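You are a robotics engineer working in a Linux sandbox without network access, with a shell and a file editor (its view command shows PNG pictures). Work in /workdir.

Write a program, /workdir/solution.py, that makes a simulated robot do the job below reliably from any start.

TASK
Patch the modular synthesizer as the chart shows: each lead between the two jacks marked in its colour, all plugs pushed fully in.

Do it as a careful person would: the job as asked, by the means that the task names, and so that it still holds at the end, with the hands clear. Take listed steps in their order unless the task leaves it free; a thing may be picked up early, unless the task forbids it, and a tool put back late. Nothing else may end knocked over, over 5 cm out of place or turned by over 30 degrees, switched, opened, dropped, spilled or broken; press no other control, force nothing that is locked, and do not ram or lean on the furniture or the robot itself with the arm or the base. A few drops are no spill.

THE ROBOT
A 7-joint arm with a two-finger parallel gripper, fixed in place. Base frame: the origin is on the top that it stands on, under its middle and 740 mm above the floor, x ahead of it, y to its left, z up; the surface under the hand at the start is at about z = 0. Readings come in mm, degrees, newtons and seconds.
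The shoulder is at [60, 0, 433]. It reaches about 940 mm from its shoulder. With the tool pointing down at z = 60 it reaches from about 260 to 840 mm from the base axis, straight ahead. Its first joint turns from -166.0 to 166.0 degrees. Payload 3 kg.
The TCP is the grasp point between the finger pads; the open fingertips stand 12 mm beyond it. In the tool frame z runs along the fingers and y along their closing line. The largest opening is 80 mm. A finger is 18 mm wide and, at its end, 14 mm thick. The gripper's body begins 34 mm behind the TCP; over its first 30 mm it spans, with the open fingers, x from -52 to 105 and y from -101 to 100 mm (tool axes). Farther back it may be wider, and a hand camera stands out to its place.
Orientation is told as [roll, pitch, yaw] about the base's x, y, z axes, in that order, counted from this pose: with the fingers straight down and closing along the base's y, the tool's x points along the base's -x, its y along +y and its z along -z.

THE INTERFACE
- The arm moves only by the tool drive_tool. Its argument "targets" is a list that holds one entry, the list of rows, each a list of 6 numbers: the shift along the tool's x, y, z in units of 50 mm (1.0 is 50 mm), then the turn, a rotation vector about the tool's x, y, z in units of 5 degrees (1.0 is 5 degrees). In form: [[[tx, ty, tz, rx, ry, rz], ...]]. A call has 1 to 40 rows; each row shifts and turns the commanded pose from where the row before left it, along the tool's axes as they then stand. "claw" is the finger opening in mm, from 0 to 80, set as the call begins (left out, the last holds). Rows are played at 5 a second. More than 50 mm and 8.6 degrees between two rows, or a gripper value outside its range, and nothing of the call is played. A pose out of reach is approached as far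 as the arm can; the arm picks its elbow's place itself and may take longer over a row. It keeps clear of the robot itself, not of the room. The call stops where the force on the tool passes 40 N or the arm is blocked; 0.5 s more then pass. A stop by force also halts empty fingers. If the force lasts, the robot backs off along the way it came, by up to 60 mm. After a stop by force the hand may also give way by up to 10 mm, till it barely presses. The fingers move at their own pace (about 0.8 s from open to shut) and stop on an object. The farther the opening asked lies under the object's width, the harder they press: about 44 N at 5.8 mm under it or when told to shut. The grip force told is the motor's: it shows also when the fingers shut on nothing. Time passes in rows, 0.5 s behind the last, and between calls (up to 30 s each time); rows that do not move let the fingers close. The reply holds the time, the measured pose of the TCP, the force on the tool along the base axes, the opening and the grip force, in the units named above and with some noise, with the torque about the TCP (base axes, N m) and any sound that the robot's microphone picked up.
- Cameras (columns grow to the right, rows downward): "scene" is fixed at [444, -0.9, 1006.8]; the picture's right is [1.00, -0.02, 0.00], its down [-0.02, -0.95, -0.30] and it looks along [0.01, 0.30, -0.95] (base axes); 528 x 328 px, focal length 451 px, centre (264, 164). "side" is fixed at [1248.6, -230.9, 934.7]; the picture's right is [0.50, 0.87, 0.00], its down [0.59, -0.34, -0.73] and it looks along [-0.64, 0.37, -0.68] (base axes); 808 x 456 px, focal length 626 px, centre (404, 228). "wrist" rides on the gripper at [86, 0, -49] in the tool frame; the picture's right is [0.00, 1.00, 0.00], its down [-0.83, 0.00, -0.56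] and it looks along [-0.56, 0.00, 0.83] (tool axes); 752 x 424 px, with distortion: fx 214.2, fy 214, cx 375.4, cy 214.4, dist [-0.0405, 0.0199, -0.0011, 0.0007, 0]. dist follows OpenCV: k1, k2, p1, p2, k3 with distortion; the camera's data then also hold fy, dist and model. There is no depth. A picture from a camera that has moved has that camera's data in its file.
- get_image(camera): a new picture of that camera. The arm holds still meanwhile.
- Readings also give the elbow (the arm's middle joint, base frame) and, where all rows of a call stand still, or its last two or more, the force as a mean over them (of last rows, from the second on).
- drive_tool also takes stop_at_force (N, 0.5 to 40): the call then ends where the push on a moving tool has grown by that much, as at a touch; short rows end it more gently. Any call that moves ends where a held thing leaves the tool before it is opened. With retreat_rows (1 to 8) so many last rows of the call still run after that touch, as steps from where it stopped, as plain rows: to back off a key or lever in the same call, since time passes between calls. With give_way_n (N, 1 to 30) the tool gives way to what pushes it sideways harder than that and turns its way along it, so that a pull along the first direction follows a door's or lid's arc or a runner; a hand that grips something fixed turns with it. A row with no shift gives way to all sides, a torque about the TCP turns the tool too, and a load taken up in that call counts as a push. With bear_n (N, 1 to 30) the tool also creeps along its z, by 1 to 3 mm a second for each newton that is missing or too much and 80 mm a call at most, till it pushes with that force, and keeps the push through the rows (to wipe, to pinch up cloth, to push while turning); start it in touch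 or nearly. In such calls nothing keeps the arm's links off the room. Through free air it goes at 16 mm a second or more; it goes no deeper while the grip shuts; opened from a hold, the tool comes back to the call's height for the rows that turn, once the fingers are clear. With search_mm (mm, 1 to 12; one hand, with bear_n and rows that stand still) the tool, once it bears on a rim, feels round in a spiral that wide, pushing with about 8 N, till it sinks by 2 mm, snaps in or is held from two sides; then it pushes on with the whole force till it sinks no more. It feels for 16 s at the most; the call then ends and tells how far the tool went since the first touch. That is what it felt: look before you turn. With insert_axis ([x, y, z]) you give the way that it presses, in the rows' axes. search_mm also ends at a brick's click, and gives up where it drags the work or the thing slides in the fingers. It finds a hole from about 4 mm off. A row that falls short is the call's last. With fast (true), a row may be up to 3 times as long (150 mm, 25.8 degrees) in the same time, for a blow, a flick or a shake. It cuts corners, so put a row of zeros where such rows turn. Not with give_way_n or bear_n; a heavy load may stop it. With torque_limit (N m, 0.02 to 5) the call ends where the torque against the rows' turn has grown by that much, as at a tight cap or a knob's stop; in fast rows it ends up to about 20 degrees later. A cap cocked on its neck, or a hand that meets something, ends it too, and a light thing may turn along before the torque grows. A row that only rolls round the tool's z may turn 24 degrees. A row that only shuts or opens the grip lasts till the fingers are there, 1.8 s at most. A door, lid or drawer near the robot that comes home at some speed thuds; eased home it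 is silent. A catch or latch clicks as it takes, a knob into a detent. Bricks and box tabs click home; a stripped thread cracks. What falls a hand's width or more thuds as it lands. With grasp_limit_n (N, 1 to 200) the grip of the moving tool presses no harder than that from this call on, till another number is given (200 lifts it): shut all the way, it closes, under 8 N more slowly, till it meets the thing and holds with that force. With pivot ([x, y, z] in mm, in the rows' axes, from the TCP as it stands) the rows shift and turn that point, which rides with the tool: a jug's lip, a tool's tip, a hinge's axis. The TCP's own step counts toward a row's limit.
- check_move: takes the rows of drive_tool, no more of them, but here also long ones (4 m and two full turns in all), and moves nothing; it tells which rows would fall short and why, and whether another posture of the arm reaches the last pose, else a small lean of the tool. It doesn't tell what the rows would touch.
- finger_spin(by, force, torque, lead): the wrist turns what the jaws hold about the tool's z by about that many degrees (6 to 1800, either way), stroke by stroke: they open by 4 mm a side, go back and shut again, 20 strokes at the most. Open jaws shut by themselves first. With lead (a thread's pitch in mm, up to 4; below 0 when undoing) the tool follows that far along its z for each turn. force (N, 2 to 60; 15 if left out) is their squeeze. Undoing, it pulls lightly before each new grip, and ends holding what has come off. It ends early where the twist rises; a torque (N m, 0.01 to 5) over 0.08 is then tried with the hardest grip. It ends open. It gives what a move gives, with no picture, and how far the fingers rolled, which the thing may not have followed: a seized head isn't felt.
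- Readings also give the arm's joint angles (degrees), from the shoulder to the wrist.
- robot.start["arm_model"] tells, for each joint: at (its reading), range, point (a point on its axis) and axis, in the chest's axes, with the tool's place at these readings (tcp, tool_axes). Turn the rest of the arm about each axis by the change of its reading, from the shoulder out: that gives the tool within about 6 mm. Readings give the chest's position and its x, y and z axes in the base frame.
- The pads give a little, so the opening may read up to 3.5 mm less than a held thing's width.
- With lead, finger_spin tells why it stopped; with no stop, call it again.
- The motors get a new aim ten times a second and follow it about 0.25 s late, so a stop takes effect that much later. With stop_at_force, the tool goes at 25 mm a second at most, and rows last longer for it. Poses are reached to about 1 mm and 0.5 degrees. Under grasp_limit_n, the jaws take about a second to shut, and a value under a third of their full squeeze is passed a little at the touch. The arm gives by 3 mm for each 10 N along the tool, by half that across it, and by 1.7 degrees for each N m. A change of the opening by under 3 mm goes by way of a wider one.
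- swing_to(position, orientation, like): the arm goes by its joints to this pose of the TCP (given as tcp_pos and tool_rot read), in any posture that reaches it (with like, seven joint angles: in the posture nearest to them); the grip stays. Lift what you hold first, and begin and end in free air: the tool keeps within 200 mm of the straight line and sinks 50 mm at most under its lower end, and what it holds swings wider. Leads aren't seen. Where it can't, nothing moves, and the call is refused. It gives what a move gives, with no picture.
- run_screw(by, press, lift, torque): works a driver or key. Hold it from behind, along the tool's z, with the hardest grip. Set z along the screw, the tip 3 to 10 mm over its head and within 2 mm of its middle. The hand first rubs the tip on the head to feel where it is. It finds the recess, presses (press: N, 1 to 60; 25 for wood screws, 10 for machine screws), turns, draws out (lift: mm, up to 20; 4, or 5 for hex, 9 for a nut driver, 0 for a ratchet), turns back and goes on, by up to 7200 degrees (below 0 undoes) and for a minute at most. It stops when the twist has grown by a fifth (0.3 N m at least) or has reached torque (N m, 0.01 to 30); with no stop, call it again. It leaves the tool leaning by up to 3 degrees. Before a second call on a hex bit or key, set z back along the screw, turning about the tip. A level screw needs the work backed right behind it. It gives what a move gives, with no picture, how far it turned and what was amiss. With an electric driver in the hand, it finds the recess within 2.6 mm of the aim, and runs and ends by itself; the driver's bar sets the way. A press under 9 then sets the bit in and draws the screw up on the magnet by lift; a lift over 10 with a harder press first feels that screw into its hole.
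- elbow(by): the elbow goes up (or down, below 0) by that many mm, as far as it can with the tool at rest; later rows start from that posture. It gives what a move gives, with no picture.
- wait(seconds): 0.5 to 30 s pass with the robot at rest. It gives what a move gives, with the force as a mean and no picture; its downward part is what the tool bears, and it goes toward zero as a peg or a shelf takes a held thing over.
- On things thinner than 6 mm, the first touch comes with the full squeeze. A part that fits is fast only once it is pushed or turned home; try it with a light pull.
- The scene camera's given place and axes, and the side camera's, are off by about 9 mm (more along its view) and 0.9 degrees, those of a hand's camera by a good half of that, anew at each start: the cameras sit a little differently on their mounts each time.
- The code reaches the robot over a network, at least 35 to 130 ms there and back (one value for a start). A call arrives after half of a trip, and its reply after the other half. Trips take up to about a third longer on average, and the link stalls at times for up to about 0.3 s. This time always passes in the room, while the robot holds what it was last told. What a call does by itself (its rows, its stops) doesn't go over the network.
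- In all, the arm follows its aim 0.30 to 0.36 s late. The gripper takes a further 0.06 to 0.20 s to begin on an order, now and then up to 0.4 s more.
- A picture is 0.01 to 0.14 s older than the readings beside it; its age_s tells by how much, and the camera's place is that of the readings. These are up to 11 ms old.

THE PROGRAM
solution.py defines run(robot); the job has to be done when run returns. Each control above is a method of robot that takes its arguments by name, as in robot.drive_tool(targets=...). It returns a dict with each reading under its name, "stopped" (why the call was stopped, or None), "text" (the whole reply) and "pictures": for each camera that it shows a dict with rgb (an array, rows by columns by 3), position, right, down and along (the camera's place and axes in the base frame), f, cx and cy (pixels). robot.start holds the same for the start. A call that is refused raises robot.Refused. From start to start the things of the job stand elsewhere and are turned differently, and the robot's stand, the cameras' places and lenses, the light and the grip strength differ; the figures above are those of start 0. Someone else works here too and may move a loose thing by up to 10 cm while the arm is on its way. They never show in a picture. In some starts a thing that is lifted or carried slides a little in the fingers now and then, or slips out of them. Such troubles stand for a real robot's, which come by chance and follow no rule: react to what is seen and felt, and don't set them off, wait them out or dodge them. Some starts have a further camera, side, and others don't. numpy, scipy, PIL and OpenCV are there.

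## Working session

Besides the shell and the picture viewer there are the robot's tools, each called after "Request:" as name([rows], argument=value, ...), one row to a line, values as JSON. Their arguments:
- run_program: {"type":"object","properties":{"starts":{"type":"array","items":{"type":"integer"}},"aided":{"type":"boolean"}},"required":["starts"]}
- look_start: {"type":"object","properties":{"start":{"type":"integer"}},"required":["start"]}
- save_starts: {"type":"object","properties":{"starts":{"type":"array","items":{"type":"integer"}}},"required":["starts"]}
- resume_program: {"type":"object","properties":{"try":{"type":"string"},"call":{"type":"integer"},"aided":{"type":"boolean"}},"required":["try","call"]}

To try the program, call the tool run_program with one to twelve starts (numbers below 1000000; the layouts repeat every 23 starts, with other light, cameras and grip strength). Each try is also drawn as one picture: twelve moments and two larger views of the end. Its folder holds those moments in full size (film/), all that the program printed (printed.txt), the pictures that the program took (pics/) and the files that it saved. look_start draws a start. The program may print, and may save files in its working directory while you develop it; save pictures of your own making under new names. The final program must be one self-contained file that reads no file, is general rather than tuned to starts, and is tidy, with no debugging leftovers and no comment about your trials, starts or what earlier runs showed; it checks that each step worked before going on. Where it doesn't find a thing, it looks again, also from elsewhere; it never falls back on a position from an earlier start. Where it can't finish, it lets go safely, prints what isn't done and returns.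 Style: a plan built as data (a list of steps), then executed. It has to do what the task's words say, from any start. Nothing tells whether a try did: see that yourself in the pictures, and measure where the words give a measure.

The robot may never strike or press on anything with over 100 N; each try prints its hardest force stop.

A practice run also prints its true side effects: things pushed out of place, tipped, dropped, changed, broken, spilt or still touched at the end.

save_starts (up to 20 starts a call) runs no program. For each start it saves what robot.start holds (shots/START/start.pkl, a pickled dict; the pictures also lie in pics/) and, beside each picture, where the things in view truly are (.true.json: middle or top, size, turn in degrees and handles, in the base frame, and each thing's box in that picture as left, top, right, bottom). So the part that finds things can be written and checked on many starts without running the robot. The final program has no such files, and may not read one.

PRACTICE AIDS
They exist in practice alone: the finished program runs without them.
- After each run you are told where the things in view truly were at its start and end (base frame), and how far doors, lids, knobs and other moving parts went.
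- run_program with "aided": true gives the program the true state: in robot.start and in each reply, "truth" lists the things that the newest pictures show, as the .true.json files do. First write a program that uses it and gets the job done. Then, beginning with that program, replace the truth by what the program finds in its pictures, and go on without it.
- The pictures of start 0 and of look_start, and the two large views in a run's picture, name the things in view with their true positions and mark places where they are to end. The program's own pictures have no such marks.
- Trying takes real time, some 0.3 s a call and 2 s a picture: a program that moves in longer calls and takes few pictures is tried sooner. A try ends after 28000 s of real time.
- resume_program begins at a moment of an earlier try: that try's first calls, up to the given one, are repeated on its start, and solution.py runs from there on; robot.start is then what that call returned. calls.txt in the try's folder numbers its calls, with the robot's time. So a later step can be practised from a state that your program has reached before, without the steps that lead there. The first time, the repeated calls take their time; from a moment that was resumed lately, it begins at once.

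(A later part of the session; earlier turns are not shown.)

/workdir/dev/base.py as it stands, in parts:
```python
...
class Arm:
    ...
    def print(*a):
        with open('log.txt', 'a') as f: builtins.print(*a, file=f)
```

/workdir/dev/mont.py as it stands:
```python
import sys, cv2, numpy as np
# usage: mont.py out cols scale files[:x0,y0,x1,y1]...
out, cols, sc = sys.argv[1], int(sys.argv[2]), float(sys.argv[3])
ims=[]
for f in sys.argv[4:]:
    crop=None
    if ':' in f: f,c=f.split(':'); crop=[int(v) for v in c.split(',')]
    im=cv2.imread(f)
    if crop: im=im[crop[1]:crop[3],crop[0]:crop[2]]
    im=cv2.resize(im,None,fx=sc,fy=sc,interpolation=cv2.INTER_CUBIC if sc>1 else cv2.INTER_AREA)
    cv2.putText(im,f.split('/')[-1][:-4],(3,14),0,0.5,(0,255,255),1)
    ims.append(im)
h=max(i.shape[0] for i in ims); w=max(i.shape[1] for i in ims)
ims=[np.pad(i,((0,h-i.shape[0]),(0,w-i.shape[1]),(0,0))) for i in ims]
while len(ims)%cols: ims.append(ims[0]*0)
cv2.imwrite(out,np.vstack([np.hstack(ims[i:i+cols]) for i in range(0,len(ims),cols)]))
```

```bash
        """Puts the held lead where a plug of it is easy to pick up."""
        self.left_at[colour] = (lay_out if self.bench.anchor(colour) is None else stretch_out)(self.hand, colour)

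    def let_go(self, colour):
        """Frees the hand after a trouble, putting down what it still holds."""
        hand = self.hand
        if hand.holding and hand.opening > 0.4:
            try:
                hand.go(hand.pose.shifted(25 * UP), 3, stop_at_force=20)
                self.put_down(colour)
            except Trouble as trouble:  #D
                note('  TROUBLE in let_go', trouble); hand.set_down()  #D
            except Trouble:
                hand.set_down()
        else:
            hand.release(max(hand.opening, 16))
            hand.go(hand.pose.drawn_back(30), 10, stop_at_force=10)

    def persist(self, colour, attempt, times):
        """Repeats an attempt on a lead until it returns True."""
        reason = "it keeps lying badly"
        for _ in range(times):
            try:
                if attempt(self.find_plugs(colour)):
                    return
            except Trouble as trouble:
                troubled(self, trouble)  #D
                reason = str(trouble)
                self.let_go(colour)
        raise Trouble(reason)

    def is_caught(self, colour):
        return self.bench.caught_under_case(colour, self.hand.pose.at) is not None

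    def free(self, colour):
        """Gets a lead out from under the case."""
        def attempt(plugs):
            if not self.is_caught(colour):
                return True
            self.take_anywhere(colour, plugs)
            pull_from_under_case(self.hand, self.bench.caught_under_case(colour, self.hand.pose.at))
            self.put_down(colour)
            return False

        self.persist(colour, attempt, 4)

    def pick_up(self, colour, grasp):
        """Takes a plug with the tool leaning. Returns it in tool axes."""
        hand = self.hand
        grasp = hand.leaning_grasp(self.eyes.close_look(colour, grasp))
        if grasp is None:
            raise Trouble("the plug cannot be picked up as it lies")
        hand.take(colour, grasp)
        held = grasp.plug.in_tool(hand.pose)
        hand.go(hand.pose.shifted(50 * UP), 15)
        return Plug(held.shoulder * (1, 0, 1), held.way * (1, 0, 1) / length(held.way[::2]))

    def can_stay(self, colour, plug, jack):
        """Whether a plug may be left lying while its lead's other plug goes to this jack."""
        bench = self.bench
        return (length(level(plug.shoulder - bench.jack(jack))) < 300
                and bench.awkwardness(level(plug.shoulder)[None], level(plug.way)[None], colour)[0] < 60
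                and not any(bench.table.overlap(other, colour) > 1 for other in bench.patch if other != colour))

    def rearrange(self, colour, plugs):
        """Lays a lead anew whose loose plugs cannot be picked up for plugging in."""
        hand, anchor = self.hand, self.bench.anchor(colour)
        if anchor is None:
            self.take_anywhere(colour, plugs)
        elif grasp := hand.plug_grasp(plugs):
            hand.take(colour, grasp)
        else:
            note('  UNPLUG', anchor)  #D
            socket = Socket(self.eyes, colour, anchor)
            socket.unplug()
            self.left_at[colour] = trail_toward(hand, colour, anchor)
            socket.plug_in()
            return
        self.put_down(colour)

    def plug(self, colour, jack):
        """Plugs a loose end of a lead into a jack."""
        def attempt(plugs):
            staying = [plug for plug in plugs if len(plugs) == 2 and self.can_stay(colour, plug, jack)][:1]
            grasps = map(self.hand.leaning_grasp, sorted(plugs, key=lambda plug: plug in staying))
            grasp = None if failed else next(filter(None, grasps), None)
            failed.clear()
            if grasp is None:
                self.rearrange(colour, plugs)
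                return False
            failed.append(grasp)
            held = self.pick_up(colour, grasp)
            failed.clear()
            if staying and grasp.plug not in staying:
                self.left_at[colour] = staying[0].shoulder
            elif self.bench.anchor(colour) is None:
                self.left_at[colour] = trail_toward(self.hand, colour, jack)
            Socket(self.eyes, colour, jack, held).plug_in()
            return True

        failed = []
        self.persist(colour, attempt, 7)

    def inspect(self):
        """Looks at every plug from the front; presses those that stand out, and notes those that are gone."""
        bench = self.bench
        pictures = self.eyes.look_at(bench.synth, [((x, -235, 190), -90 + x / 6, -22) for x in (130, 40, -50)])
        self.eyes.follow_synth(pictures, 0)
        gaps = {(colour, jack): self.eyes.gap_at(pictures, colour, jack)
                for colour, jacks in bench.patch.items() for jack in jacks}
        bench.plugged = {jack for (_, jack), gap in gaps.items() if gap is not None}
        bench.update()
        for (colour, jack), gap in gaps.items():
            if gap is not None and gap > 2:
                Socket(self.eyes, colour, jack).press_again()

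    def upper_first(self):
        """The colours: a lead before those that lie under it, and else those before the synthesizer first."""
        def cost(colours):
            return sum(under[first, later] + 0.5 * (remote[first] > remote[later])
                       for first, later in combinations(colours, 2))

        table, before = self.bench.table, self.bench.synth.to_base((-40, -230, 0))
        under = {(lower, upper): table.overlap(upper, lower) for lower, upper in permutations(self.bench.patch, 2)}
        remote = {colour: length(table.lead(colour) - before).min(initial=1000) for colour in self.bench.patch}
        return min(permutations(self.bench.patch), key=cost)

    def plan_freeing(self):
        return [Step(f"free the {COLOURS[colour]} lead from under the case", self.free, (colour,))
                for colour in self.upper_first() if self.bench.anchor(colour) is None and self.is_caught(colour)]

    def plan_plugging(self):
        """Lead by lead; but a jack that the hand reaches across its right neighbour comes before that one."""
        def add(jack):
            if jack in wanted and jack not in order:
                if jack - 1 in wanted and is_reached_from_right(jack - 1):
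                    add(jack - 1)
                order.append(jack)

        def is_reached_from_right(jack):
            return any(wrapped(heading - bench.front) > 6 for heading in Socket(self.eyes, wanted[jack], jack).sides()[:1])

        bench, order = self.bench, []
        wanted = {jack: colour for colour in self.upper_first() for jack in bench.open_jacks(colour)}
        for jack in wanted:
            add(jack)
        note('order', order)  #D
        return [Step(f"plug the {COLOURS[wanted[jack]]} lead into jack {jack + 1}", self.plug, (wanted[jack], jack))
                for jack in order]

    def plan_round(self):
        """One go at all the jacks that are still open."""
        if not any(map(self.bench.open_jacks, self.bench.patch)):
            return []
        return [Step("find the leads", self.eyes.survey),
                Step("see which leads are caught under the case", self.plan_freeing),
                Step("choose the order of the jacks", self.plan_plugging),
                Step("check the plugs", self.inspect)]


@dataclass(frozen=True)
class Step:
    """A part of the plan. Its action may return further steps, which are then taken next."""
    name: str
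    action: Callable
    arguments: tuple = ()
    vital: bool = False


def execute(plan, robot):
    """Takes the steps in turn; gives up at a vital one that fails."""
    for step in plan:
        try:
            note('==', step.name)  #D
            execute(step.action(*step.arguments) or [], robot)
        except (Trouble, robot.Refused) as trouble:
            note('FAILED', step.name, trouble)  #D
            print(f"Could not {step.name}: {trouble}.")
            if step.vital:
                return


def run(robot):
    patcher = Patcher(robot)
    STATE.append(patcher)  #D
    eyes, bench = patcher.eyes, patcher.bench
    plan = [Step("find the synthesizer", eyes.find_synth, vital=True),
            Step("find the chart", eyes.find_chart, vital=True),
            Step("measure the panel", eyes.calibrate, vital=True),
            Step("read the chart", eyes.read_chart, vital=True),
            Step("patch the leads", patcher.plan_round),
            Step("patch what is left", patcher.plan_round),
            Step("patch what is still left", patcher.plan_round),
            Step("take the hand clear", patcher.hand.go_home)]
    execute(plan, robot)
    missing = [name for colour, name in enumerate(COLOURS) if not bench.patch or bench.open_jacks(colour)]
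    print("Not patched: " + ", ".join(missing) if missing else "All leads are patched.")
E
python3 - <<'E'
def sub(f,a,b,n=1):
    s=open(f).read(); assert a in s,(f,a); open(f,'w').write(s.replace(a,b,n))
sub('src/a_head.py','combinations, permutations','combinations, permutations, product\nfrom typing import Callable')
sub('src/d_panel.py','.sum() / len(pictures)','.sum()')
sub('src/d_panel.py','border points for each picture that','border points that')
f='src/dbg.py'
sub(f,"s.arm.clock","s.hand.clock+' call=%d'%CALLS[0]")
sub(f,"im[::-1].clip(0,255).astype(np.uint8))","im[::-1].clip(0,255).astype(np.uint8)); return 'map%02d'%NF[0]")
s=open(f).read(); s=s[:s.index('def finish')]+'''STATE=[]; CALLS=[0]; TROUBLES=[0]; LIMIT=5
class Abort(Exception): pass
def troubled(s, trouble):
    note('  TROUBLE', trouble, s.hand.joints, clock(s)); film(s.hand); TROUBLES[0]+=1
    if TROUBLES[0]>=LIMIT: raise Abort()
class Counting:
    def __init__(s, robot): s.r=robot; s.start=robot.start; s.Refused=robot.Refused
    def __getattr__(s, name):
        def call(**k):
            CALLS[0]+=1; reply=getattr(s.r,name)(**k)
            if reply.get('heard') and 'snap' not in str(reply['heard']): note('   heard', reply['heard'], 'call', CALLS[0])
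            if reply.get('clock',0)>1300: raise Abort()
            return reply
        return call
_run=run
def run(robot):
    try: _run(Counting(robot))
    except Abort: note('ABORTED')
    finally:
        s=STATE[0]; pickle.dump(dict(mount=s.eyes.mount,synth=(s.bench.synth.x,s.bench.synth.y,s.bench.synth.yaw)),open('state.pkl','wb')); note('END',sorted(s.bench.plugged),clock(s),'cpu %.0f'%time.process_time())
'''
open(f,'w').write(s)
E
cat > dev/sub.py <<'E'
def sub(f,a,b,n=1):
    f='/workdir/src/'+f; s=open(f).read(); assert s.count(a)>=1,(f,a); open(f,'w').write(s.replace(a,b,n))
def between(f,a,b,new):
    f='/workdir/src/'+f; s=open(f).read(); i=s.index(a); j=s.index(b,i+1) if b else len(s); open(f,'w').write(s[:i]+new+s[j:])
E
dev/build.sh; python3 -m pyflakes solution.py 2>&1 | head
cat > dev/t8.py <<'E'
exec(open('/workdir/dev/load.py').read())
note=print
cal=pickle.load(open('/workdir/data/cal.pkl','rb'))
class Fake:
    class Refused(Exception): pass
    start=pickle.load(open('/workdir/shots/0/start.pkl','rb'))
    def check_move(s,**k): return {}
def setup(s):
    P,T=data(s); c=cal[s][0]; pt=Patcher(Fake()); b=pt.bench; b.synth=c if hasattr(c,'x') else Frame(*c)
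    for p in P: p.correct(cal[s][1])
    b.table=TableMap(b.synth); t=named(T,'patch chart')[0]; b.chart=Frame(t['centre'][0],t['centre'][1],t.get('turn',t.get('yaw',b.synth.yaw))); b.update()
    b.patch={0:[0,2],1:[1,4],2:[3,6],3:[5,7]}; pt.eyes.pictures=P[-5:]
    b.table.add_leads(P[-5:],b.synth,b.solids); b.table.add_clutter(P[-5:],b.solids); b.update()
    return pt
if __name__=='__main__':
  for s in (0,3,20):
    pt=setup(s); b=pt.bench; t=time.time()
    print(s,[x.name for x in pt.plan_freeing()]); pt.plan_plugging(); print('%.1f'%(time.time()-t))
    b.track_for(0); b.spot_before(0,0,320); b.spot_before(3,5,290); print('%.1f'%(time.time()-t))
    for c in range(4): print([(bool(pt.hand.leaning_grasp(p)),bool(pt.can_stay(c,p,b.patch[c][0]))) for p in pt.eyes.loose_plugs(c)],end=' ')
    print()
  g=fingertips_at(np.array([400,0,4.75]),0,-90,44); print(Plug(np.array([400,-20.5,4.75]),toward(-90)).in_tool(g),WELL_HELD)
E
python3 dev/t8.py
```

```text
1608 solution.py
python3.13: No module named pyflakes
0 ['free the green lead from under the case']
order [0, 2, 5, 7, 3, 6, 1, 4]
1.6
  track [[182.0, -332.0], [79.0, -181.0], [-80.0, -270.0]] cost 15
  spot [ -13. -347.] 20 320 cost 6
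  spot [  53. -336.] 0 290 cost 0
1.9
[(True, True), (True, True)] [(True, False), (False, False)] [(False, False)] [(True, True), (True, True)] 
3 ['free the green lead from under the case']
order [5, 7, 0, 1, 4, 2, 3, 6]
1.4
  track [[228.0, -227.0], [86.0, -341.0], [-40.0, -210.0]] cost 22
  spot [  13. -336.] 25 320 cost 45
  spot [ -23. -326.] -15 290 cost 3
1.7
[(False, False), (False, False)] [(True, False), (True, False)] [(False, False)] [(False, False), (False, False)] 
20 ['free the yellow lead from under the case', 'free the green lead from under the case']
order [0, 1, 2, 3, 4, 5, 6, 7]
1.2
  track [[427.0, -241.0], [279.0, -348.0], [160.0, -210.0]] cost 76
  spot [ 123. -252.] 50 320 cost 27
  spot [ 152. -319.] 20 290 cost 9
1.4
[(False, False), (False, False)] [(True, False)] [(True, False), (True, False)] [(False, False), (False, False)] 
Plug(shoulder=array([ 7.5, -0. , 21.7]), way=array([ 0.7, -0. ,  0.7])) Plug(shoulder=array([ 7.5,  0. , 21.7]), way=array([0.7, 0. , 0.7]))bash: git: command not found
```

Request:
run_program(starts=[0,5,13,17], aided=true)

```text
start 0: the program ran to its end; ended at 952 s after 660 calls; force stops 0; side effects: none; picture: runs/017_start0/film.png
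truly, at the start (base frame, mm): yellow patch lead middle [326.0, 193.0, 2.0]; yellow plug middle [298.0, 80.0, 5.0], turned 176.0 degrees; yellow plug middle [338.0, 77.0, 5.0], turned 176.0 degrees; blue patch lead middle [770.0, 220.0, 2.0]; blue plug middle [723.0, 112.0, 5.0], turned 167.0 degrees; blue plug middle [762.0, 103.0, 5.0], turned 167.0 degrees; red patch lead middle [149.0, 405.0, 2.0]; red plug middle [99.0, 298.0, 5.0], turned 165.0 degrees; red plug middle [138.0, 288.0, 5.0], turned 165.0 degrees; green patch lead middle [595.0, 198.0, 2.0]; green plug middle [580.0, 82.0, 5.0], turned -178.0 degrees; green plug middle [620.0, 83.0, 5.0], turned -178.0 degrees
truly, at the end (base frame, mm): yellow patch lead middle [353.0, 289.0, 75.0]; yellow plug middle [384.0, 306.0, 63.0], turned 16.0 degrees; yellow plug middle [314.0, 310.0, 63.0], turned -168.0 degrees; blue patch lead middle [381.0, 286.0, 73.0]; blue plug middle [349.0, 308.0, 63.0], turned -178.0 degrees; blue plug middle [453.0, 301.0, 63.0], turned 27.0 degrees; red patch lead middle [491.0, 261.0, 75.0]; red plug middle [523.0, 296.0, 63.0], turned -8.0 degrees; red plug middle [419.0, 303.0, 63.0], turned 67.0 degrees; green patch lead middle [541.0, 336.0, 129.0]; green plug middle [558.0, 294.0, 63.0], turned -162.0 degrees; green plug middle [488.0, 299.0, 63.0], turned 123.0 degrees
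All leads are patched.

start 5: the program ran to its end; ended at 727 s after 477 calls; force stops 0; side effects: none; picture: runs/017_start5/film.png
truly, at the start (base frame, mm): yellow patch lead middle [331.0, 238.0, 2.0]; yellow plug middle [261.0, 144.0, 5.0], turned 153.0 degrees; yellow plug middle [297.0, 126.0, 5.0], turned 153.0 degrees; blue patch lead middle [741.0, 242.0, 2.0]; blue plug middle [753.0, 125.0, 5.0], turned -165.0 degrees; blue plug middle [791.0, 135.0, 5.0], turned -165.0 degrees; red patch lead middle [165.0, 340.0, 2.0]; red plug middle [122.0, 231.0, 5.0], turned 168.0 degrees; red plug middle [161.0, 222.0, 5.0], turned 168.0 degrees; green patch lead middle [619.0, 217.0, 2.0]; green plug middle [597.0, 100.0, 5.0], turned -162.0 degrees; green plug middle [635.0, 112.0, 5.0], turned -162.0 degrees; modular synthesizer middle [444.0, 323.0, 34.0], turned 11.0 degrees; patch chart middle [483.0, 564.0, 133.0], turned -3.0 degrees
truly, at the end (base frame, mm): yellow patch lead middle [400.0, 246.0, 69.0]; yellow plug middle [410.0, 259.0, 63.0], turned 133.0 degrees; yellow plug middle [343.0, 241.0, 63.0], turned -70.0 degrees; blue patch lead middle [417.0, 269.0, 90.0]; blue plug middle [478.0, 277.0, 63.0], turned 11.0 degrees; blue plug middle [376.0, 250.0, 63.0], turned -162.0 degrees; red patch lead middle [520.0, 272.0, 74.0]; red plug middle [546.0, 295.0, 63.0], turned 156.0 degrees; red plug middle [444.0, 268.0, 63.0], turned -163.0 degrees; green patch lead middle [577.0, 297.0, 72.0]; green plug middle [579.0, 304.0, 63.0], turned 117.0 degrees; green plug middle [512.0, 286.0, 63.0], turned -169.0 degrees; modular synthesizer middle [449.0, 317.0, 34.0], turned 15.0 degrees
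All leads are patched.

start 13: the program ran to its end; ended at 1051 s after 681 calls; force stops 0; side effects: none; picture: runs/017_start13/film.png
truly, at the start (base frame, mm): yellow patch lead middle [376.0, -51.0, 2.0]; yellow plug middle [264.0, -84.0, 5.0], turned 116.0 degrees; yellow plug middle [281.0, -120.0, 5.0], turned 116.0 degrees; blue patch lead middle [672.0, -330.0, 2.0]; blue plug middle [567.0, -384.0, 5.0], turned 153.0 degrees; blue plug middle [603.0, -402.0, 5.0], turned 153.0 degrees; red patch lead middle [338.0, 37.0, 2.0]; red plug middle [221.0, 30.0, 5.0], turned 103.0 degrees; red plug middle [230.0, -9.0, 5.0], turned 103.0 degrees; green patch lead middle [760.0, -189.0, 2.0]; green plug middle [669.0, -263.0, 5.0], turned 139.0 degrees; green plug middle [699.0, -289.0, 5.0], turned 139.0 degrees; patch chart middle [676.0, 110.0, 133.0], turned -43.0 degrees; modular synthesizer middle [535.0, -106.0, 34.0], turned -64.0 degrees
truly, at the end (base frame, mm): yellow patch lead middle [422.0, -66.0, 72.0]; yellow plug middle [463.0, -86.0, 63.0], turned 131.0 degrees; yellow plug middle [429.0, -24.0, 64.0], turned -25.0 degrees; blue patch lead middle [493.0, -127.0, 94.0]; blue plug middle [497.0, -147.0, 63.0], turned -34.0 degrees; blue plug middle [447.0, -55.0, 63.0], turned 130.0 degrees; red patch lead middle [472.0, -117.0, 85.0]; red plug middle [481.0, -116.0, 63.0], turned -155.0 degrees; red plug middle [531.0, -208.0, 63.0], turned -45.0 degrees; green patch lead middle [599.0, -189.0, 114.0]; green plug middle [514.0, -177.0, 63.0], turned 112.0 degrees; green plug middle [548.0, -239.0, 63.0], turned 179.0 degrees
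All leads are patched.

start 17: the program ran to its end; ended at 185 s after 111 calls; force stops 0; side effects: none; picture: runs/017_start17/film.png
truly, at the start (base frame, mm): yellow patch lead middle [249.0, 179.0, 12.0]; yellow plug middle [154.0, 112.0, 5.0], turned 156.0 degrees; yellow plug middle [189.0, 95.0, 5.0], turned 156.0 degrees; blue patch lead middle [545.0, 223.0, 2.0]; blue plug middle [507.0, 112.0, 5.0], turned 171.0 degrees; blue plug middle [546.0, 106.0, 5.0], turned 171.0 degrees; red patch lead middle [72.0, 393.0, 2.0]; red plug middle [-14.0, 314.0, 5.0], turned 143.0 degrees; red plug middle [17.0, 289.0, 5.0], turned 143.0 degrees; green patch lead middle [407.0, 233.0, 2.0]; green plug middle [381.0, 119.0, 5.0], turned 178.0 degrees; green plug middle [422.0, 117.0, 5.0], turned 177.0 degrees; modular synthesizer middle [297.0, 299.0, 34.0], turned 15.0 degrees; patch chart middle [411.0, 550.0, 133.0], turned 8.0 degrees
truly, at the end (base frame, mm): yellow patch lead middle [252.0, 174.0, 9.0]; yellow plug middle [153.0, 112.0, 5.0], turned 154.0 degrees; yellow plug middle [188.0, 95.0, 5.0], turned 156.0 degrees; blue patch lead middle [545.0, 223.0, 2.0]; blue plug middle [507.0, 113.0, 5.0], turned 171.0 degrees; blue plug middle [546.0, 106.0, 5.0], turned 171.0 degrees; red patch lead middle [72.0, 393.0, 2.0]; red plug middle [-14.0, 314.0, 5.0], turned 143.0 degrees; red plug middle [17.0, 289.0, 5.0], turned 143.0 degrees; green patch lead middle [539.0, 80.0, 26.0]; green plug middle [400.0, 25.0, 5.0], turned 61.0 degrees; green plug middle [631.0, 160.0, 5.0], turned 178.0 degrees; modular synthesizer middle [292.0, 289.0, 34.0], turned 8.0 degrees; patch chart middle [411.0, 550.0, 133.0], turned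 8.0 degrees
Could not free the yellow lead from under the case: the lead cannot be taken anywhere.
```

```bash
cd /workdir; cat > dev/lg.sh <<'E'
#!/bin/bash
# brief log
grep -v 'est-true\|taken at\|in hand: match 0.[89]\|in hand: match 1\|peck 0.0 0.0.*depth [789]\|push rock 0.*snap\|gap/match\|^  side\|^patch\|^== [cfrm][ieh]\|^== [pts][aeh]' /workdir/runs/$1/log.txt | cut -c1-${2:-150}
E
chmod +x dev/lg.sh; dev/lg.sh 017_start0; echo; dev/lg.sh 017_start5
```

```text
calibrate 440.6 350.3 -2.9 [ 4.9  3.4  1.  -0.4 -0.6  0.5 -0.3  0.4  0.4] 232
== free the green lead from under the case
green open [5, 7] [([152, -271, 5], 5, 4), ([192, -267, 5], 5, 5)] t=47 call=39 map01
  grasp plug [ 151. -257.    4.] skew 0 tilt 0 flip 0 litter 6
  pull at [130. -91.   0.] from z 181, 272 -0
  track [[1.0, -303.0], [177.0, -351.0], [240.0, -180.0]] cost 0
  synth moved 4.7 agree 48
green open [5, 7] [([239, -134, 4], -179, 1), ([17, -279, 6], -108, 0)] t=112 call=65 map02
order [0, 1, 2, 5, 7, 3, 6, 4]
== plug the yellow lead into jack 1
yellow open [0, 2] [([-123, -290, 3], 0, 3), ([-83, -290, 3], 0, 3)] t=118 call=71 map03
  synth moved 4.1 agree 42
  peck 0.0 0.0 [ 0.1 -0.1 -0.6] depth 1.2 [0.1 0.3 1.7]
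  peck -1.8 0.0 [-0.2 -0.2  0.3] depth 1.4 [-0.1 -0.1  2.5]
  peck 1.8 0.0 [0.1 0.2 0.1] depth 2.2 [0.2 1.1 0.6]
  peck -0.9 -1.5 [ 0.5  0.2 -0.2] depth 1.2 [0.4 0.3 0.8]
  peck -0.9 1.5 [ 0.5 -0.4  0.2] depth 3.4 [ 1.4  1.  -0.6]
  peck 0.9 -1.5 [-0.3 -0.1 -0.5] depth 1.1 [ 1.3 -0.1  1.6]
  peck 0.9 1.5 [0.5 0.6 0.5] depth 7.7 [0.7 3.3 3. ]
== plug the blue lead into jack 2
  synth moved 4.0 agree 60
blue open [1, 4] [([337, -233, 4], -10, 0), ([298, -226, 3], -9, -2)] t=197 call=129 map04
  spot [ -37. -332.] 10 290 cost 1
  synth moved 3.7 agree 38
== plug the yellow lead into jack 3
yellow open [2] [([-138, -286, 2], -11, -3)] t=261 call=175 map05
  untwist [-96.8, 25.4, 113.3, 133.0, -26.8, 60.6, 20.5]
   -> [11.4, -9.5, 0.8, 134.2, 0.3, 55.4, -0.4]
== plug the green lead into jack 6
green open [5, 7] [([241, -132, 3], -179, 3), ([19, -277, 6], -108, -1)] t=315 call=213 map06
== plug the green lead into jack 8
green open [7] [([276, -145, 6], 60, -2)] t=363 call=249 map07
== plug the red lead into jack 4
red open [3, 6] [([-298, -93, 5], -10, -1), ([-337, -85, 5], -11, 0)] t=414 call=286 map08
  spot [ -17. -336.] 0 290 cost 0
== plug the red lead into jack 7
red open [6] [([-33, -255, 9], 5, 13)] t=476 call=331 map09
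  TROUBLE the fingers missed the lead [47.8, 44.9, -13.7, 135.1, -43.8, 38.1, -11.0] t=497 call=344
red open [6] [([-34, -253, 8], 4, 7)] t=508 call=353 map10
  grasp plug [ -35. -239.    6.] skew 0 tilt 0 flip 0 litter 6
  spot [ -18. -366.] 0 320 cost 0
red open [6] [([-24, -347, 4], -7, -2)] t=542 call=371 map11
  UNPLUG 3
   heard pop call 380
  spot [ -93. -326.] -15 290 cost 2
  peck 0.0 0.0 [ 0.  -0.1 -0.9] depth -0.5 [-0.4  0.7  2. ]
  peck -1.8 0.0 [0.1 0.5 0.5] depth -0.3 [ 0.9 -1.4  1.4]
  peck 1.8 0.0 [-0.1  0.1 -0.3] depth -0.4 [0.  0.3 1. ]
  peck -0.9 -1.5 [-0.2  0.5 -0.4] depth -0.4 [ 0.1 -0.2  0.8]
  peck -0.9 1.5 [-0.2  0.2  0.1] depth -0.5 [0.4 1.5 1.5]
  peck 0.9 -1.5 [ 0.  -0.3  0.1] depth -0.5 [0.3 1.  0.6]
  peck 0.9 1.5 [ 0.3  0.  -0.6] depth -0.3 [0.7 0.7 1.2]
  peck -3.6 0.0 [-0.3  0.2  0.1] depth -0.4 [ 1.3 -0.7  1.2]
  peck 3.6 0.0 [ 0.3 -0.4  0.4] depth -0.6 [-0.2  0.3  1.4]
  peck -2.7 -1.5 [ 0.6 -0.3 -0.5] depth -0.5 [0.5 0.  1.2]
  peck -2.7 1.5 [-0.6 -0.4  0.2] depth -0.1 [-0.2 -1.   1.8]
  peck 2.7 -1.5 [ 0.1  0.5 -0. ] depth -0.7 [ 0.1 -0.8  1.1]
  peck 2.7 1.5 [-0.2 -0.   0.1] depth -0.4 [-0.4  0.2  1.4]
  peck -5.4 0.0 [-0.2 -0.2  0.9] depth -0.4 [-0.3 -0.3  1.4]
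  peck 5.4 0.0 [ 0.1 -0.1 -0.5] depth -0.7 [0.4 0.1 0.8]
  peck -4.5 -1.5 [ 0.1  0.2 -0.6] depth -0.7 [0.7 0.4 0.9]
  peck -4.5 1.5 [-0.6  0.5  0.2] depth -0.6 [0.2 0.7 1. ]
  TROUBLE the tip did not find the hole [-50.5, 84.9, 47.5, 130.1, -118.9, 5.7, 3.0] t=663 call=456
  track [[51.0, -330.0], [185.0, -207.0], [320.0, -330.0]] cost 0
red open [3, 6] [([315, -332, 5], -65, 1), ([65, -246, 5], -119, -3)] t=696 call=477 map12
  spot [  88. -336.] 0 290 cost 0
== plug the blue lead into jack 5
blue open [4] [([-2, -324, 1], -9, -8)] t=760 call=522 map13
  untwist [-90.0, 32.2, 108.8, 131.7, -33.8, 64.3, 25.4]
   -> [11.8, -9.2, 0.9, 133.5, 0.2, 55.7, 0.1]
  peck 0.0 0.0 [0.  0.1 0.2] depth 2.7 [-0.8  1.   1. ]
  peck -1.8 0.0 [ 0.2 -0.1  0.2] depth 8.0 [-0.7 -0.4  1.8]
  push rock 0 depth 15.6  [-1.6 -1.5 16.3] [-36.5, 73.7, 48.4, 123.3, -28.0, 1.1, -72.6]
order [3]
== plug the red lead into jack 4
red open [3] [([89, -170, 5], 120, 1)] t=859 call=600 map14
  grasp plug [  77. -178.    5.] skew 0 tilt 0 flip 0 litter 6
  spot [  88. -366.] 0 320 cost 0
red open [3] [([81, -273, 7], 54, 1)] t=893 call=618 map15
  untwist [-94.4, 28.4, 111.8, 133.3, -30.0, 61.3, 22.8]
   -> [11.5, -9.8, 1.1, 134.6, 0.3, 55.1, -0.2]
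END [0, 1, 2, 3, 4, 5, 6, 7] t=952 call=660 cpu 35

calibrate 444.2 322.5 11.7 [-6.1 -2.7 -2.6  0.1 -0.1 -0.2 -0.4 -0.9  0.2] 233
== free the green lead from under the case
green open [5, 7] [([105, -259, 5], 5, -4), ([145, -255, 5], 6, -1)] t=45 call=39 map01
  grasp plug [ 104. -244.    6.] skew 0 tilt 0 flip 0 litter 6
  pull at [162. -89.   0.] from z 175, 287 0
  track [[-107.0, -205.0], [11.0, -345.0], [160.0, -240.0]] cost 0
green open [5, 7] [([-147, -286, 4], -103, 0), ([166, -227, 5], 153, -7)] t=112 call=65 map02
== free the yellow lead from under the case
yellow open [0, 2] [([-190, -170, 4], -39, -4), ([-221, -145, 5], -39, -2)] t=118 call=71 map03
  untwist [108.1, 40.1, -106.0, 130.9, 41.8, 68.7, -31.0]
   -> [11.0, -8.9, -0.4, 133.9, -0.1, 55.1, 0.5]
  grasp plug [-181. -159.    6.] skew 0 tilt 0 flip 0 litter 6
  pull at [-114.  -90.    0.] from z 107, 243 -0
  track [[-58.0, -256.0], [105.0, -175.0], [200.0, -330.0]] cost 6
  synth moved 16.3 agree 65
yellow open [0, 2] [([204, -355, 8], 53, 5), ([-71, -257, 5], -14, -6)] t=184 call=100 map04
order [0, 2, 5, 7, 1, 4, 3, 6]
== plug the yellow lead into jack 1
yellow open [0, 2] [([204, -355, 7], 53, 4), ([-72, -257, 4], -14, -5)] t=189 call=106 map05
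== plug the yellow lead into jack 3
yellow open [2] [([-47, -212, 4], 47, -1)] t=240 call=141 map06
  grasp plug [ -58. -202.    5.] skew 0 tilt 0 flip 0 litter 6
  spot [-198. -326.] -15 290 cost 14
yellow open [2] [([-186, -330, 5], 10, 0)] t=271 call=159 map07
== plug the green lead into jack 6
green open [5, 7] [([148, -230, 6], 152, -4), ([-167, -269, 5], -107, 0)] t=320 call=195 map08
== plug the green lead into jack 8
green open [7] [([169, -264, 4], 42, 0)] t=367 call=230 map09
== plug the blue lead into jack 2
blue open [1, 4] [([283, -272, 5], 2, -4), ([242, -272, 5], 1, -1)] t=418 call=267 map10
  spot [-138. -332.] -10 290 cost 1
== plug the blue lead into jack 5
blue open [4] [([-141, -245, 6], -3, 3)] t=482 call=312 map11
== plug the red lead into jack 4
red open [3, 6] [([-342, -5, 5], -26, 0), ([-306, -23, 6], -26, -1)] t=527 call=347 map12
  grasp cord [-317.   45.    0.] skew 0 tilt 35 flip 180 litter 6
  track [[-146.0, -252.0], [7.0, -353.0], [120.0, -210.0]] cost 0
red open [3, 6] [([121, -165, 3], -171, 3), ([-144, -331, 5], -97, 1)] t=572 call=372 map13
== plug the red lead into jack 7
red open [6] [([156, -175, 5], 107, -2)] t=621 call=408 map14
  grasp plug [ 143. -180.    6.] skew 0 tilt 0 flip 0 litter 6
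  spot [ -17. -366.] 0 320 cost 1
red open [6] [([-4, -353, 3], 21, -3)] t=656 call=426 map15
  peck 0.0 0.0 [-0.1  0.5  0.9] depth 3.5 [ 0.5 -0.7  0.4]
  peck -1.8 0.0 [ 0.8 -0.  -0.3] depth 3.0 [ 0.  -1.3  0.1]
  peck 1.8 0.0 [-0.3 -0.1 -0.6] depth 8.8 [-0.9  1.   1.6]
  untwist [-117.0, 15.0, 128.8, 133.7, -13.9, 56.9, 10.4]
   -> [7.4, -9.5, 2.6, 134.2, 0.3, 55.3, -0.1]
END [0, 1, 2, 3, 4, 5, 6, 7] t=727 call=477 cpu 29
```

View /workdir/runs/017_start0/film.png

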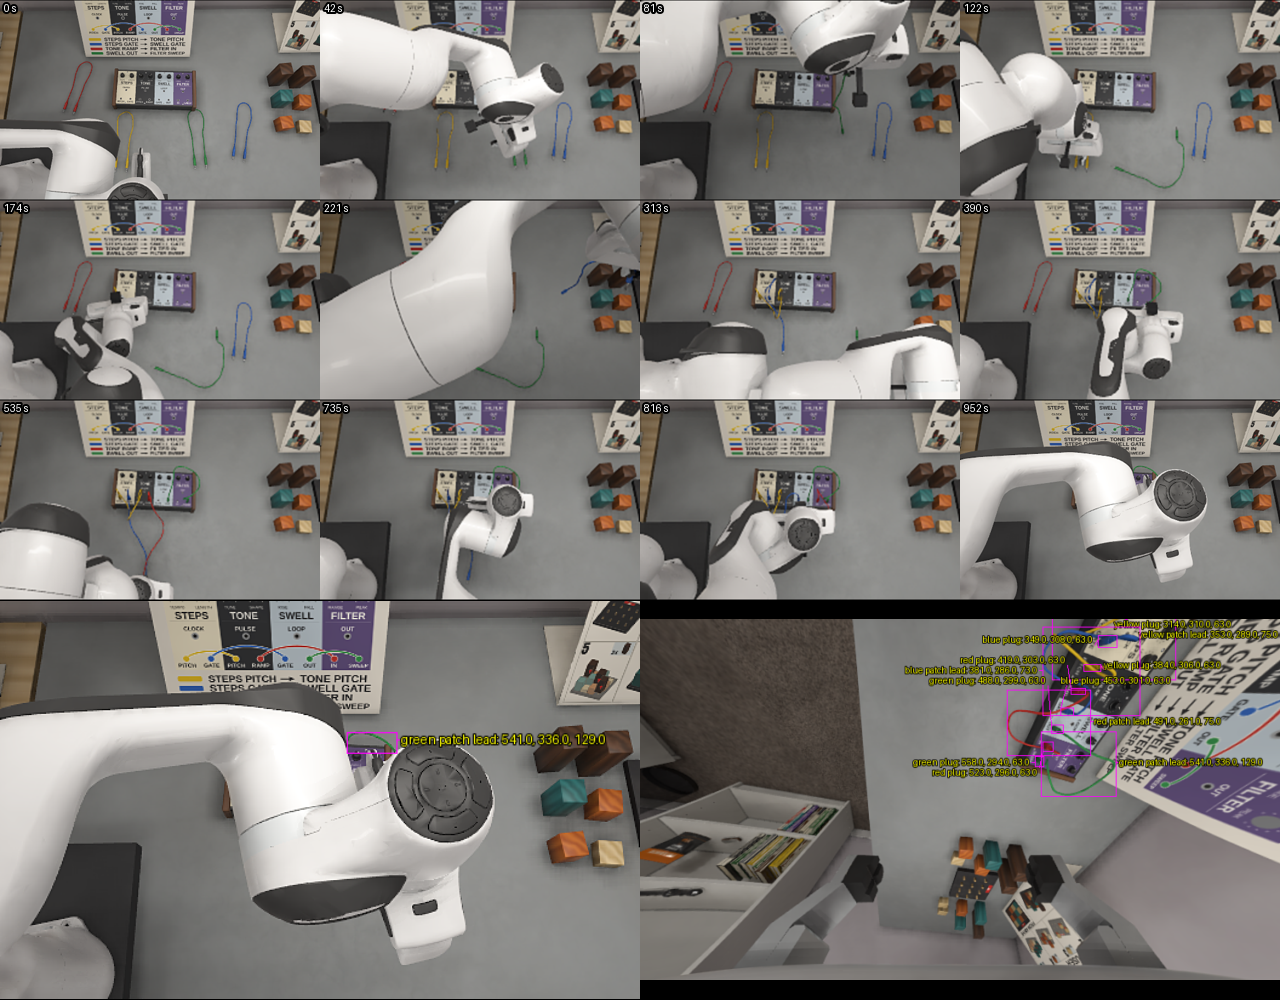

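```bash
cd /workdir; dev/lg.sh 017_start13 | grep -v '^  peck.*depth -\?[01]'; echo; dev/lg.sh 017_start17; grep -A14 'UNPLUG' runs/017_start0/log.txt | cut -c1-150; grep 'gap/match' runs/017_start13/log.txt
```

```text
calibrate 535.4 -106.6 -64.1 [ 0.4 -4.8  5.8 -0.7  0.1 -0.1 -0.  -0.7  0.3] 231
== free the yellow lead from under the case
yellow open [0, 2] [([-137, -244, 5], 0, -3), ([-97, -244, 6], 1, -1)] t=47 call=39 map01
  untwist [52.3, 43.5, -106.0, 131.1, 44.7, 70.7, -33.3]
   -> [-48.3, -9.3, 4.1, 134.4, 0.5, 55.0, -0.5]
  grasp plug [-138. -230.    6.] skew 0 tilt 18 flip 0 litter 6
  pull at [-146.  -91.    0.] from z 151, 206 18
  track [[27.0, -331.0], [112.0, -170.0], [280.0, -240.0]] cost 0
yellow open [0, 2] [([303, -255, 4], 47, -2), ([38, -317, 5], -17, 0)] t=119 call=68 map02
order [0, 1, 2, 3, 6, 4, 5, 7]
== plug the yellow lead into jack 1
yellow open [0, 2] [([37, -317, 3], -17, -1), ([303, -255, 3], 46, -3)] t=125 call=74 map03
  spot [ -23. -319.] 20 290 cost 2
  peck 3.6 0.0 [0.3 0.3 0.6] depth 2.3 [0.8 0.2 1.2]
  peck 2.7 -1.5 [ 0.2 -0.6  0. ] depth 2.3 [ 0.  -1.5  1.8]
  peck 2.7 1.5 [-0.  -0.2 -0.3] depth 2.2 [-0.1  0.8  0.3]
  peck -5.4 0.0 [ 0.6 -0.4  0.5] depth 2.3 [0.4 1.9 0.3]
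  peck 5.4 0.0 [-0.2  0.5  0.3] depth 2.7 [ 0.1 -0.1  1.7]
  TROUBLE the tip did not find the hole [13.2, 31.5, -26.5, 152.4, 122.7, 62.1, -171.4] t=262 call=168
  track [[349.0, -168.0], [155.0, -206.0], [0.0, -330.0]] cost 0
yellow open [0, 2] [([39, -289, 6], 5, 3), ([302, -153, 6], 90, 2)] t=295 call=189 map04
  spot [ -23. -319.] 20 290 cost 2
== plug the blue lead into jack 2
blue open [1, 4] [([269, -101, 4], 37, -2), ([301, -77, 5], 38, -2)] t=360 call=234 map05
  spot [ -12. -326.] 15 290 cost 2
== plug the yellow lead into jack 3
yellow open [2] [([-52, -202, 9], -10, 10)] t=428 call=279 map06
  UNPLUG 0
   heard pop call 288
  spot [ -23. -319.] 20 290 cost 2
yellow open [2] [([-15, -268, 5], 34, -1)] t=494 call=320 map07
  peck -1.8 0.0 [-0.6 -0.8 -0.4] depth 8.0 [0.1 2.  3.3]
== plug the red lead into jack 4
red open [3, 6] [([-264, -229, 4], -13, -1), ([-225, -238, 4], -13, -2)] t=551 call=362 map08
  untwist [-150.1, 28.8, 110.7, 132.9, -30.8, 61.7, 23.7]
   -> [-51.8, -9.6, 7.2, 134.6, 1.6, 54.8, -1.1]
  spot [ -18. -336.] 0 290 cost 0
  push rock 0 depth 17.0  [-0.5  4.  17.9] [-29.8, 34.0, 4.4, 140.0, 119.5, 41.2, -174.5]
  TROUBLE the plug did not go home [-29.8, 34.0, 4.4, 140.0, 119.5, 41.2, -174.5] t=614 call=401
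  track [[349.0, -138.0], [155.0, -176.0], [0.0, -300.0]] cost 0
red open [3, 6] [([6, -304, 4], -86, -13), ([313, -111, 6], 108, 0)] t=650 call=422 map09
  spot [ -18. -336.] 0 290 cost 0
  peck -1.8 0.0 [-0.5 -0.4  0.1] depth 8.2 [2.7 0.7 1.6]
== plug the red lead into jack 7
red open [6] [([-30, -217, 7], 27, 4)] t=722 call=472 map10
  grasp plug [ -37. -204.    6.] skew 0 tilt 0 flip 0 litter 6
  spot [   9. -350.] 5 305 cost 6
  synth moved 11.6 agree 86
red open [6] [([-13, -286, 7], 28, 6)] t=752 call=490 map11
== plug the blue lead into jack 5
blue open [4] [([-54, -164, 8], 26, -2)] t=803 call=525 map12
  grasp plug [ -61. -151.    9.] skew 0 tilt 0 flip 0 litter 6
  spot [  -9. -341.] 15 305 cost 8
blue open [4] [([-30, -302, 8], -24, 3)] t=835 call=543 map13
== plug the green lead into jack 6
green open [5, 7] [([206, 39, 4], 21, -4), ([244, 53, 5], 22, -4)] t=885 call=580 map14
  grasp plug [238.  67.   7.] skew 20 tilt 35 flip 180 litter 6
  track [[261.0, 20.0], [246.0, -172.0], [80.0, -270.0]] cost 0
green open [5, 7] [([56, -279, 7], -66, 6), ([294, 13, 6], 165, -3)] t=938 call=605 map15
== plug the green lead into jack 8
green open [7] [([103, -246, 7], -7, 1)] t=994 call=640 map16
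  untwist [-150.1, 31.6, 110.2, 132.8, -33.3, 63.2, 25.2]
   -> [-47.6, -9.8, 2.1, 134.6, 0.3, 55.3, -0.3]
END [0, 1, 2, 3, 4, 5, 6, 7] t=1051 call=681 cpu 34

calibrate 297.2 299.5 14.6 [-0.4 -3.2  3.9  0.3  0.4 -0.6 -0.1 -0.4  0.3] 232
== free the green lead from under the case
green open [5, 7] [([33, -205, 5], -18, -6), ([71, -216, 5], -17, -8)] t=52 call=39 map01
  grasp plug [  38. -191.    7.] skew 0 tilt 0 flip 0 litter 6
  pull at [ 67. -90.   0.] from z 119, 267 -0
  track [[291.0, -203.0], [210.0, -366.0], [40.0, -300.0]] cost 0
green open [5, 7] [([21, -283, 4], -133, 0), ([290, -209, 5], 163, -1)] t=115 call=65 map02
== free the yellow lead from under the case
  synth moved 25.9 agree 44
yellow open [0, 2] [([-136, -186, 5], -32, -1), ([-168, -164, 5], -34, 0)] t=122 call=71 map03
  untwist [109.9, 36.3, -108.4, 132.1, 37.9, 66.2, -28.5]
   -> [8.6, -9.9, 0.1, 134.4, 0.2, 55.4, -0.1]
  TROUBLE the lead cannot be taken anywhere [8.6, -9.9, 0.1, 134.4, 0.2, 55.4, -0.1] t=130 call=74
yellow open [0, 2] [([-136, -186, 5], -32, -2), ([-168, -164, 5], -34, -2)] t=143 call=83 map04
  TROUBLE the lead cannot be taken anywhere [33.8, -3.6, 25.6, 158.0, 1.9, 53.4, -1.7] t=143 call=83
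yellow open [0, 2] [([-136, -186, 5], -32, 0), ([-168, -164, 6], -34, -1)] t=155 call=92 map05
  TROUBLE the lead cannot be taken anywhere [33.6, -3.3, 26.1, 158.0, 1.8, 53.2, -1.3] t=155 call=92
yellow open [0, 2] [([-135, -185, 6], -32, -1), ([-168, -164, 6], -34, -1)] t=169 call=101 map06
  TROUBLE the lead cannot be taken anywhere [33.3, -3.6, 26.1, 158.0, 2.0, 53.4, -1.7] t=169 call=101
FAILED free the yellow lead from under the case the lead cannot be taken anywhere
order [0, 1, 2, 5, 7, 4, 3, 6]
== plug the yellow lead into jack 1
yellow open [0, 2] [([-136, -186, 4], -33, -2), ([-169, -164, 4], -34, -2)] t=181 call=110 map07
  TROUBLE the lead cannot be taken anywhere [32.9, -3.4, 26.3, 158.1, 1.9, 53.1, -2.0] t=181 call=110
ABORTED
END [] t=181 call=111 cpu 27
  UNPLUG 3
  side 0 clear 5.8 bend -20
  taken at [ 0.3 -0.1  0. ] z 73.3 width 8.1
   heard pop call 380
  spot [ -93. -326.] -15 290 cost 2
  in hand: match 0.91 tip moved [-0.3  0.2] 8.0
    [held] est-true [-1.1 -0.2 -0.3] tilt est 31.0 true 31
  side 0 clear 5.5 bend -20
  in hand: match 0.88 tip moved [-1.7 -3.2] 8.0
    [held] est-true [0.9 0.2 1. ] tilt est 5.7 true 0
  peck 0.0 0.0 [ 0.  -0.1 -0.9] depth -0.5 [-0.4  0.7  2. ]
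  peck -1.8 0.0 [0.1 0.5 0.5] depth -0.3 [ 0.9 -1.4  1.4]
  peck 1.8 0.0 [-0.1  0.1 -0.3] depth -0.4 [0.  0.3 1. ]
  peck -0.9 -1.5 [-0.2  0.5 -0.4] depth -0.4 [ 0.1 -0.2  0.8]
  peck -0.9 1.5 [-0.2  0.2  0.1] depth -0.5 [0.4 1.5 1.5]
  jack 0 gap/match ['0.5/0.81']
  jack 1 gap/match ['0.7/0.81']
  jack 0 gap/match ['0.8/0.76']
  jack 2 gap/match ['0.1/0.86']
  jack 3 gap/match ['-0.2/0.91']
  jack 6 gap/match ['0.6/0.93']
  jack 4 gap/match ['-0.3/0.81']
  jack 5 gap/match ['0.0/0.91']
  jack 7 gap/match ['0.4/0.87']
  jack 0 gap/match ['-0.4/0.55', '1.6/0.72', '1.7/0.89']
  jack 2 gap/match ['-0.1/0.88', '0.4/0.90', '1.1/0.94']
  jack 1 gap/match ['0.5/0.75', '0.7/0.55', '4.2/0.19']
  jack 4 gap/match ['-5.2/0.75', '0.9/0.88', '1.8/0.75']
  jack 3 gap/match ['-4.5/0.83', '-9.6/0.80', '1.0/0.95']
  jack 6 gap/match ['1.9/0.89', '1.7/0.90', '3.3/0.83']
  jack 5 gap/match ['1.1/0.92', '1.5/0.91', '1.4/0.91']
  jack 7 gap/match ['1.7/0.88', '1.9/0.88', '2.5/0.85']
```

```bash
cd /workdir; grep -B8 -A3 'depth 17.0' runs/017_start13/log.txt | cut -c1-140; grep -B3 'fingers missed' runs/017_start0/log.txt | cut -c1-140; ls runs/017_start0/pics | grep '^3[34].*png' | tr '\n' ' '; ls runs/017_start13/pics | grep '^\(39\|40\).*png' | tr '\n' ' ';  ls runs/017_start17/pics | grep '^\(1\).*png' | tr '\n' ' '; grep -m1 -B5 'peck 0.0' runs/017_start13/log.txt | cut -c1-140
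```

```text
  taken at [ 0.8  0.6 -0.4] z 15.0 width 8.7
  spot [ -23. -319.] 20 290 cost 2
  in hand: match 0.94 tip moved [-0.2 -0.3] 8.6
    [held] est-true [-0.5 -0.4  0.4] tilt est 33.0 true 32
  side 16 clear 5.7 bend -25
  in hand: match 0.89 tip moved [0.1 0.3] 8.6
    [held] est-true [ 0.1 -0.5  0.3] tilt est 0.4 true 1
  peck 0.0 0.0 [-0.   0.  -0.2] depth 7.9 [2.  0.8 2. ]
  push rock 0 depth 17.0 snap [ 0.6  1.5 17.8] [14.7, 35.0, -26.4, 151.0, 125.3, 61.8, -172.0]
  jack 0 gap/match ['0.5/0.81']
    [in] est-true [-0.8 -0.3  0. ] tilt est 0.0 true 1
== plug the blue lead into jack 2
--
  taken at [ 1.3 -0.9 -0.6] z 15.0 width 8.1
  spot [ -12. -326.] 15 290 cost 2
  in hand: match 0.92 tip moved [-0.7 -0.3] 8.5
    [held] est-true [ 0.1 -0.5 -0.2] tilt est 31.0 true 31
  side 12 clear 4.3 bend -25
  in hand: match 0.89 tip moved [-0.3  0.5] 8.5
    [held] est-true [-0.4 -0.5  0.5] tilt est 0.7 true 0
  peck 0.0 0.0 [-0.1 -0.2  0.5] depth 8.0 [0.3 1.2 3.8]
  push rock 0 depth 17.0 snap [0.6 1.2 1.5] [1.5, 33.3, -17.7, 147.2, 122.4, 53.3, -171.7]
  jack 1 gap/match ['0.7/0.81']
    [in] est-true [-1.  -0.7  0. ] tilt est 0.0 true 1
== plug the yellow lead into jack 3
--
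  taken at [-0.8  0.4 -0.5] z 15.2 width 8.0
  spot [ -18. -336.] 0 290 cost 0
  in hand: match 0.94 tip moved [-0.2 -0.2] 8.2
    [held] est-true [ 0.1 -0.9 -0. ] tilt est 31.2 true 32
  side 4 clear 4.5 bend -23
  in hand: match 0.88 tip moved [-0.1 -0.4] 8.2
    [held] est-true [-0.2 -0.4 -0.6] tilt est 0.2 true 1
  peck 0.0 0.0 [ 0.4 -0.6 -0.1] depth 8.5 [-0.4  0.6  3.5]
  push rock 0 depth 17.0  [-0.5  4.  17.9] [-29.8, 34.0, 4.4, 140.0, 119.5, 41.2, -174.5]
  in hand: match 0.90 tip moved [-4.6  4.2] 8.6
    [held] est-true [-1.5  0.3 -0.5] tilt est 5.8 true 2
  TROUBLE the plug did not go home [-29.8, 34.0, 4.4, 140.0, 119.5, 41.2, -174.5] t=614 call=401
red open [6] [([-33, -255, 9], 5, 13)] t=476 call=331 map09
    [close] est-true [ 0.  -0.8  0.5] tilt est 96.2 true 90
  taken at [1.6 0.6 0.4] z 15.1 width 11.6
  TROUBLE the fingers missed the lead [47.8, 44.9, -13.7, 135.1, -43.8, 38.1, -11.0] t=497 call=344
330_wrist.png 348_side.png 395_side.png 398_wrist.png 401_wrist.png 404_wrist.png 102_wrist.png 103_side.png 109_wrist.png 112_wrist.png 113_side.png 119_wrist.png 123_wrist.png 124_side.png 130_wrist.png 133_wrist.png 134_side.png   in hand: match 0.92 tip moved [-1.9  0.1] 9.0
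    [held] est-true [ 1.4  0.3 -0.5] tilt est 31.9 true 42
  side 16 clear 4.2 bend -26
  in hand: match 0.88 tip moved [ 0.5 -0.3] 9.0
    [held] est-true [ 1.5  0.9 -0.1] tilt est 0.4 true 11
  peck 0.0 0.0 [-0.   0.6  0.4] depth 1.5 [-0.2  0.3  0.6]
```

```bash
cd /workdir; cat > dev/pf.py <<'E'
import sys,glob
def pf(run,call,before=1,after=0):
    g=[int(l.split()[0]) for l in open(f'/workdir/runs/{run}/calls.txt') if 'get_image' in l]
    f=sorted([x for x in glob.glob(f'/workdir/runs/{run}/pics/*.png') if '/000_' not in x],key=lambda x:int(x.split('/')[-1].split('_')[0]))
    k=sum(c<=call for c in g); return f[k-before:k+after]
if __name__=='__main__':
    a=sys.argv; print(' '.join(x+(':'+a[5] if len(a)>5 and 'wrist' in x else '') for x in pf(a[1],int(a[2]),int(a[3]),int(a[4]))))
E
python3 dev/mont.py v/a.png 3 0.72 $(python3 dev/pf.py 017_start13 401 2 1) $(python3 dev/pf.py 017_start0 344 2 1) $(python3 dev/pf.py 017_start17 92 2 1)
```

```text
(no output)
```

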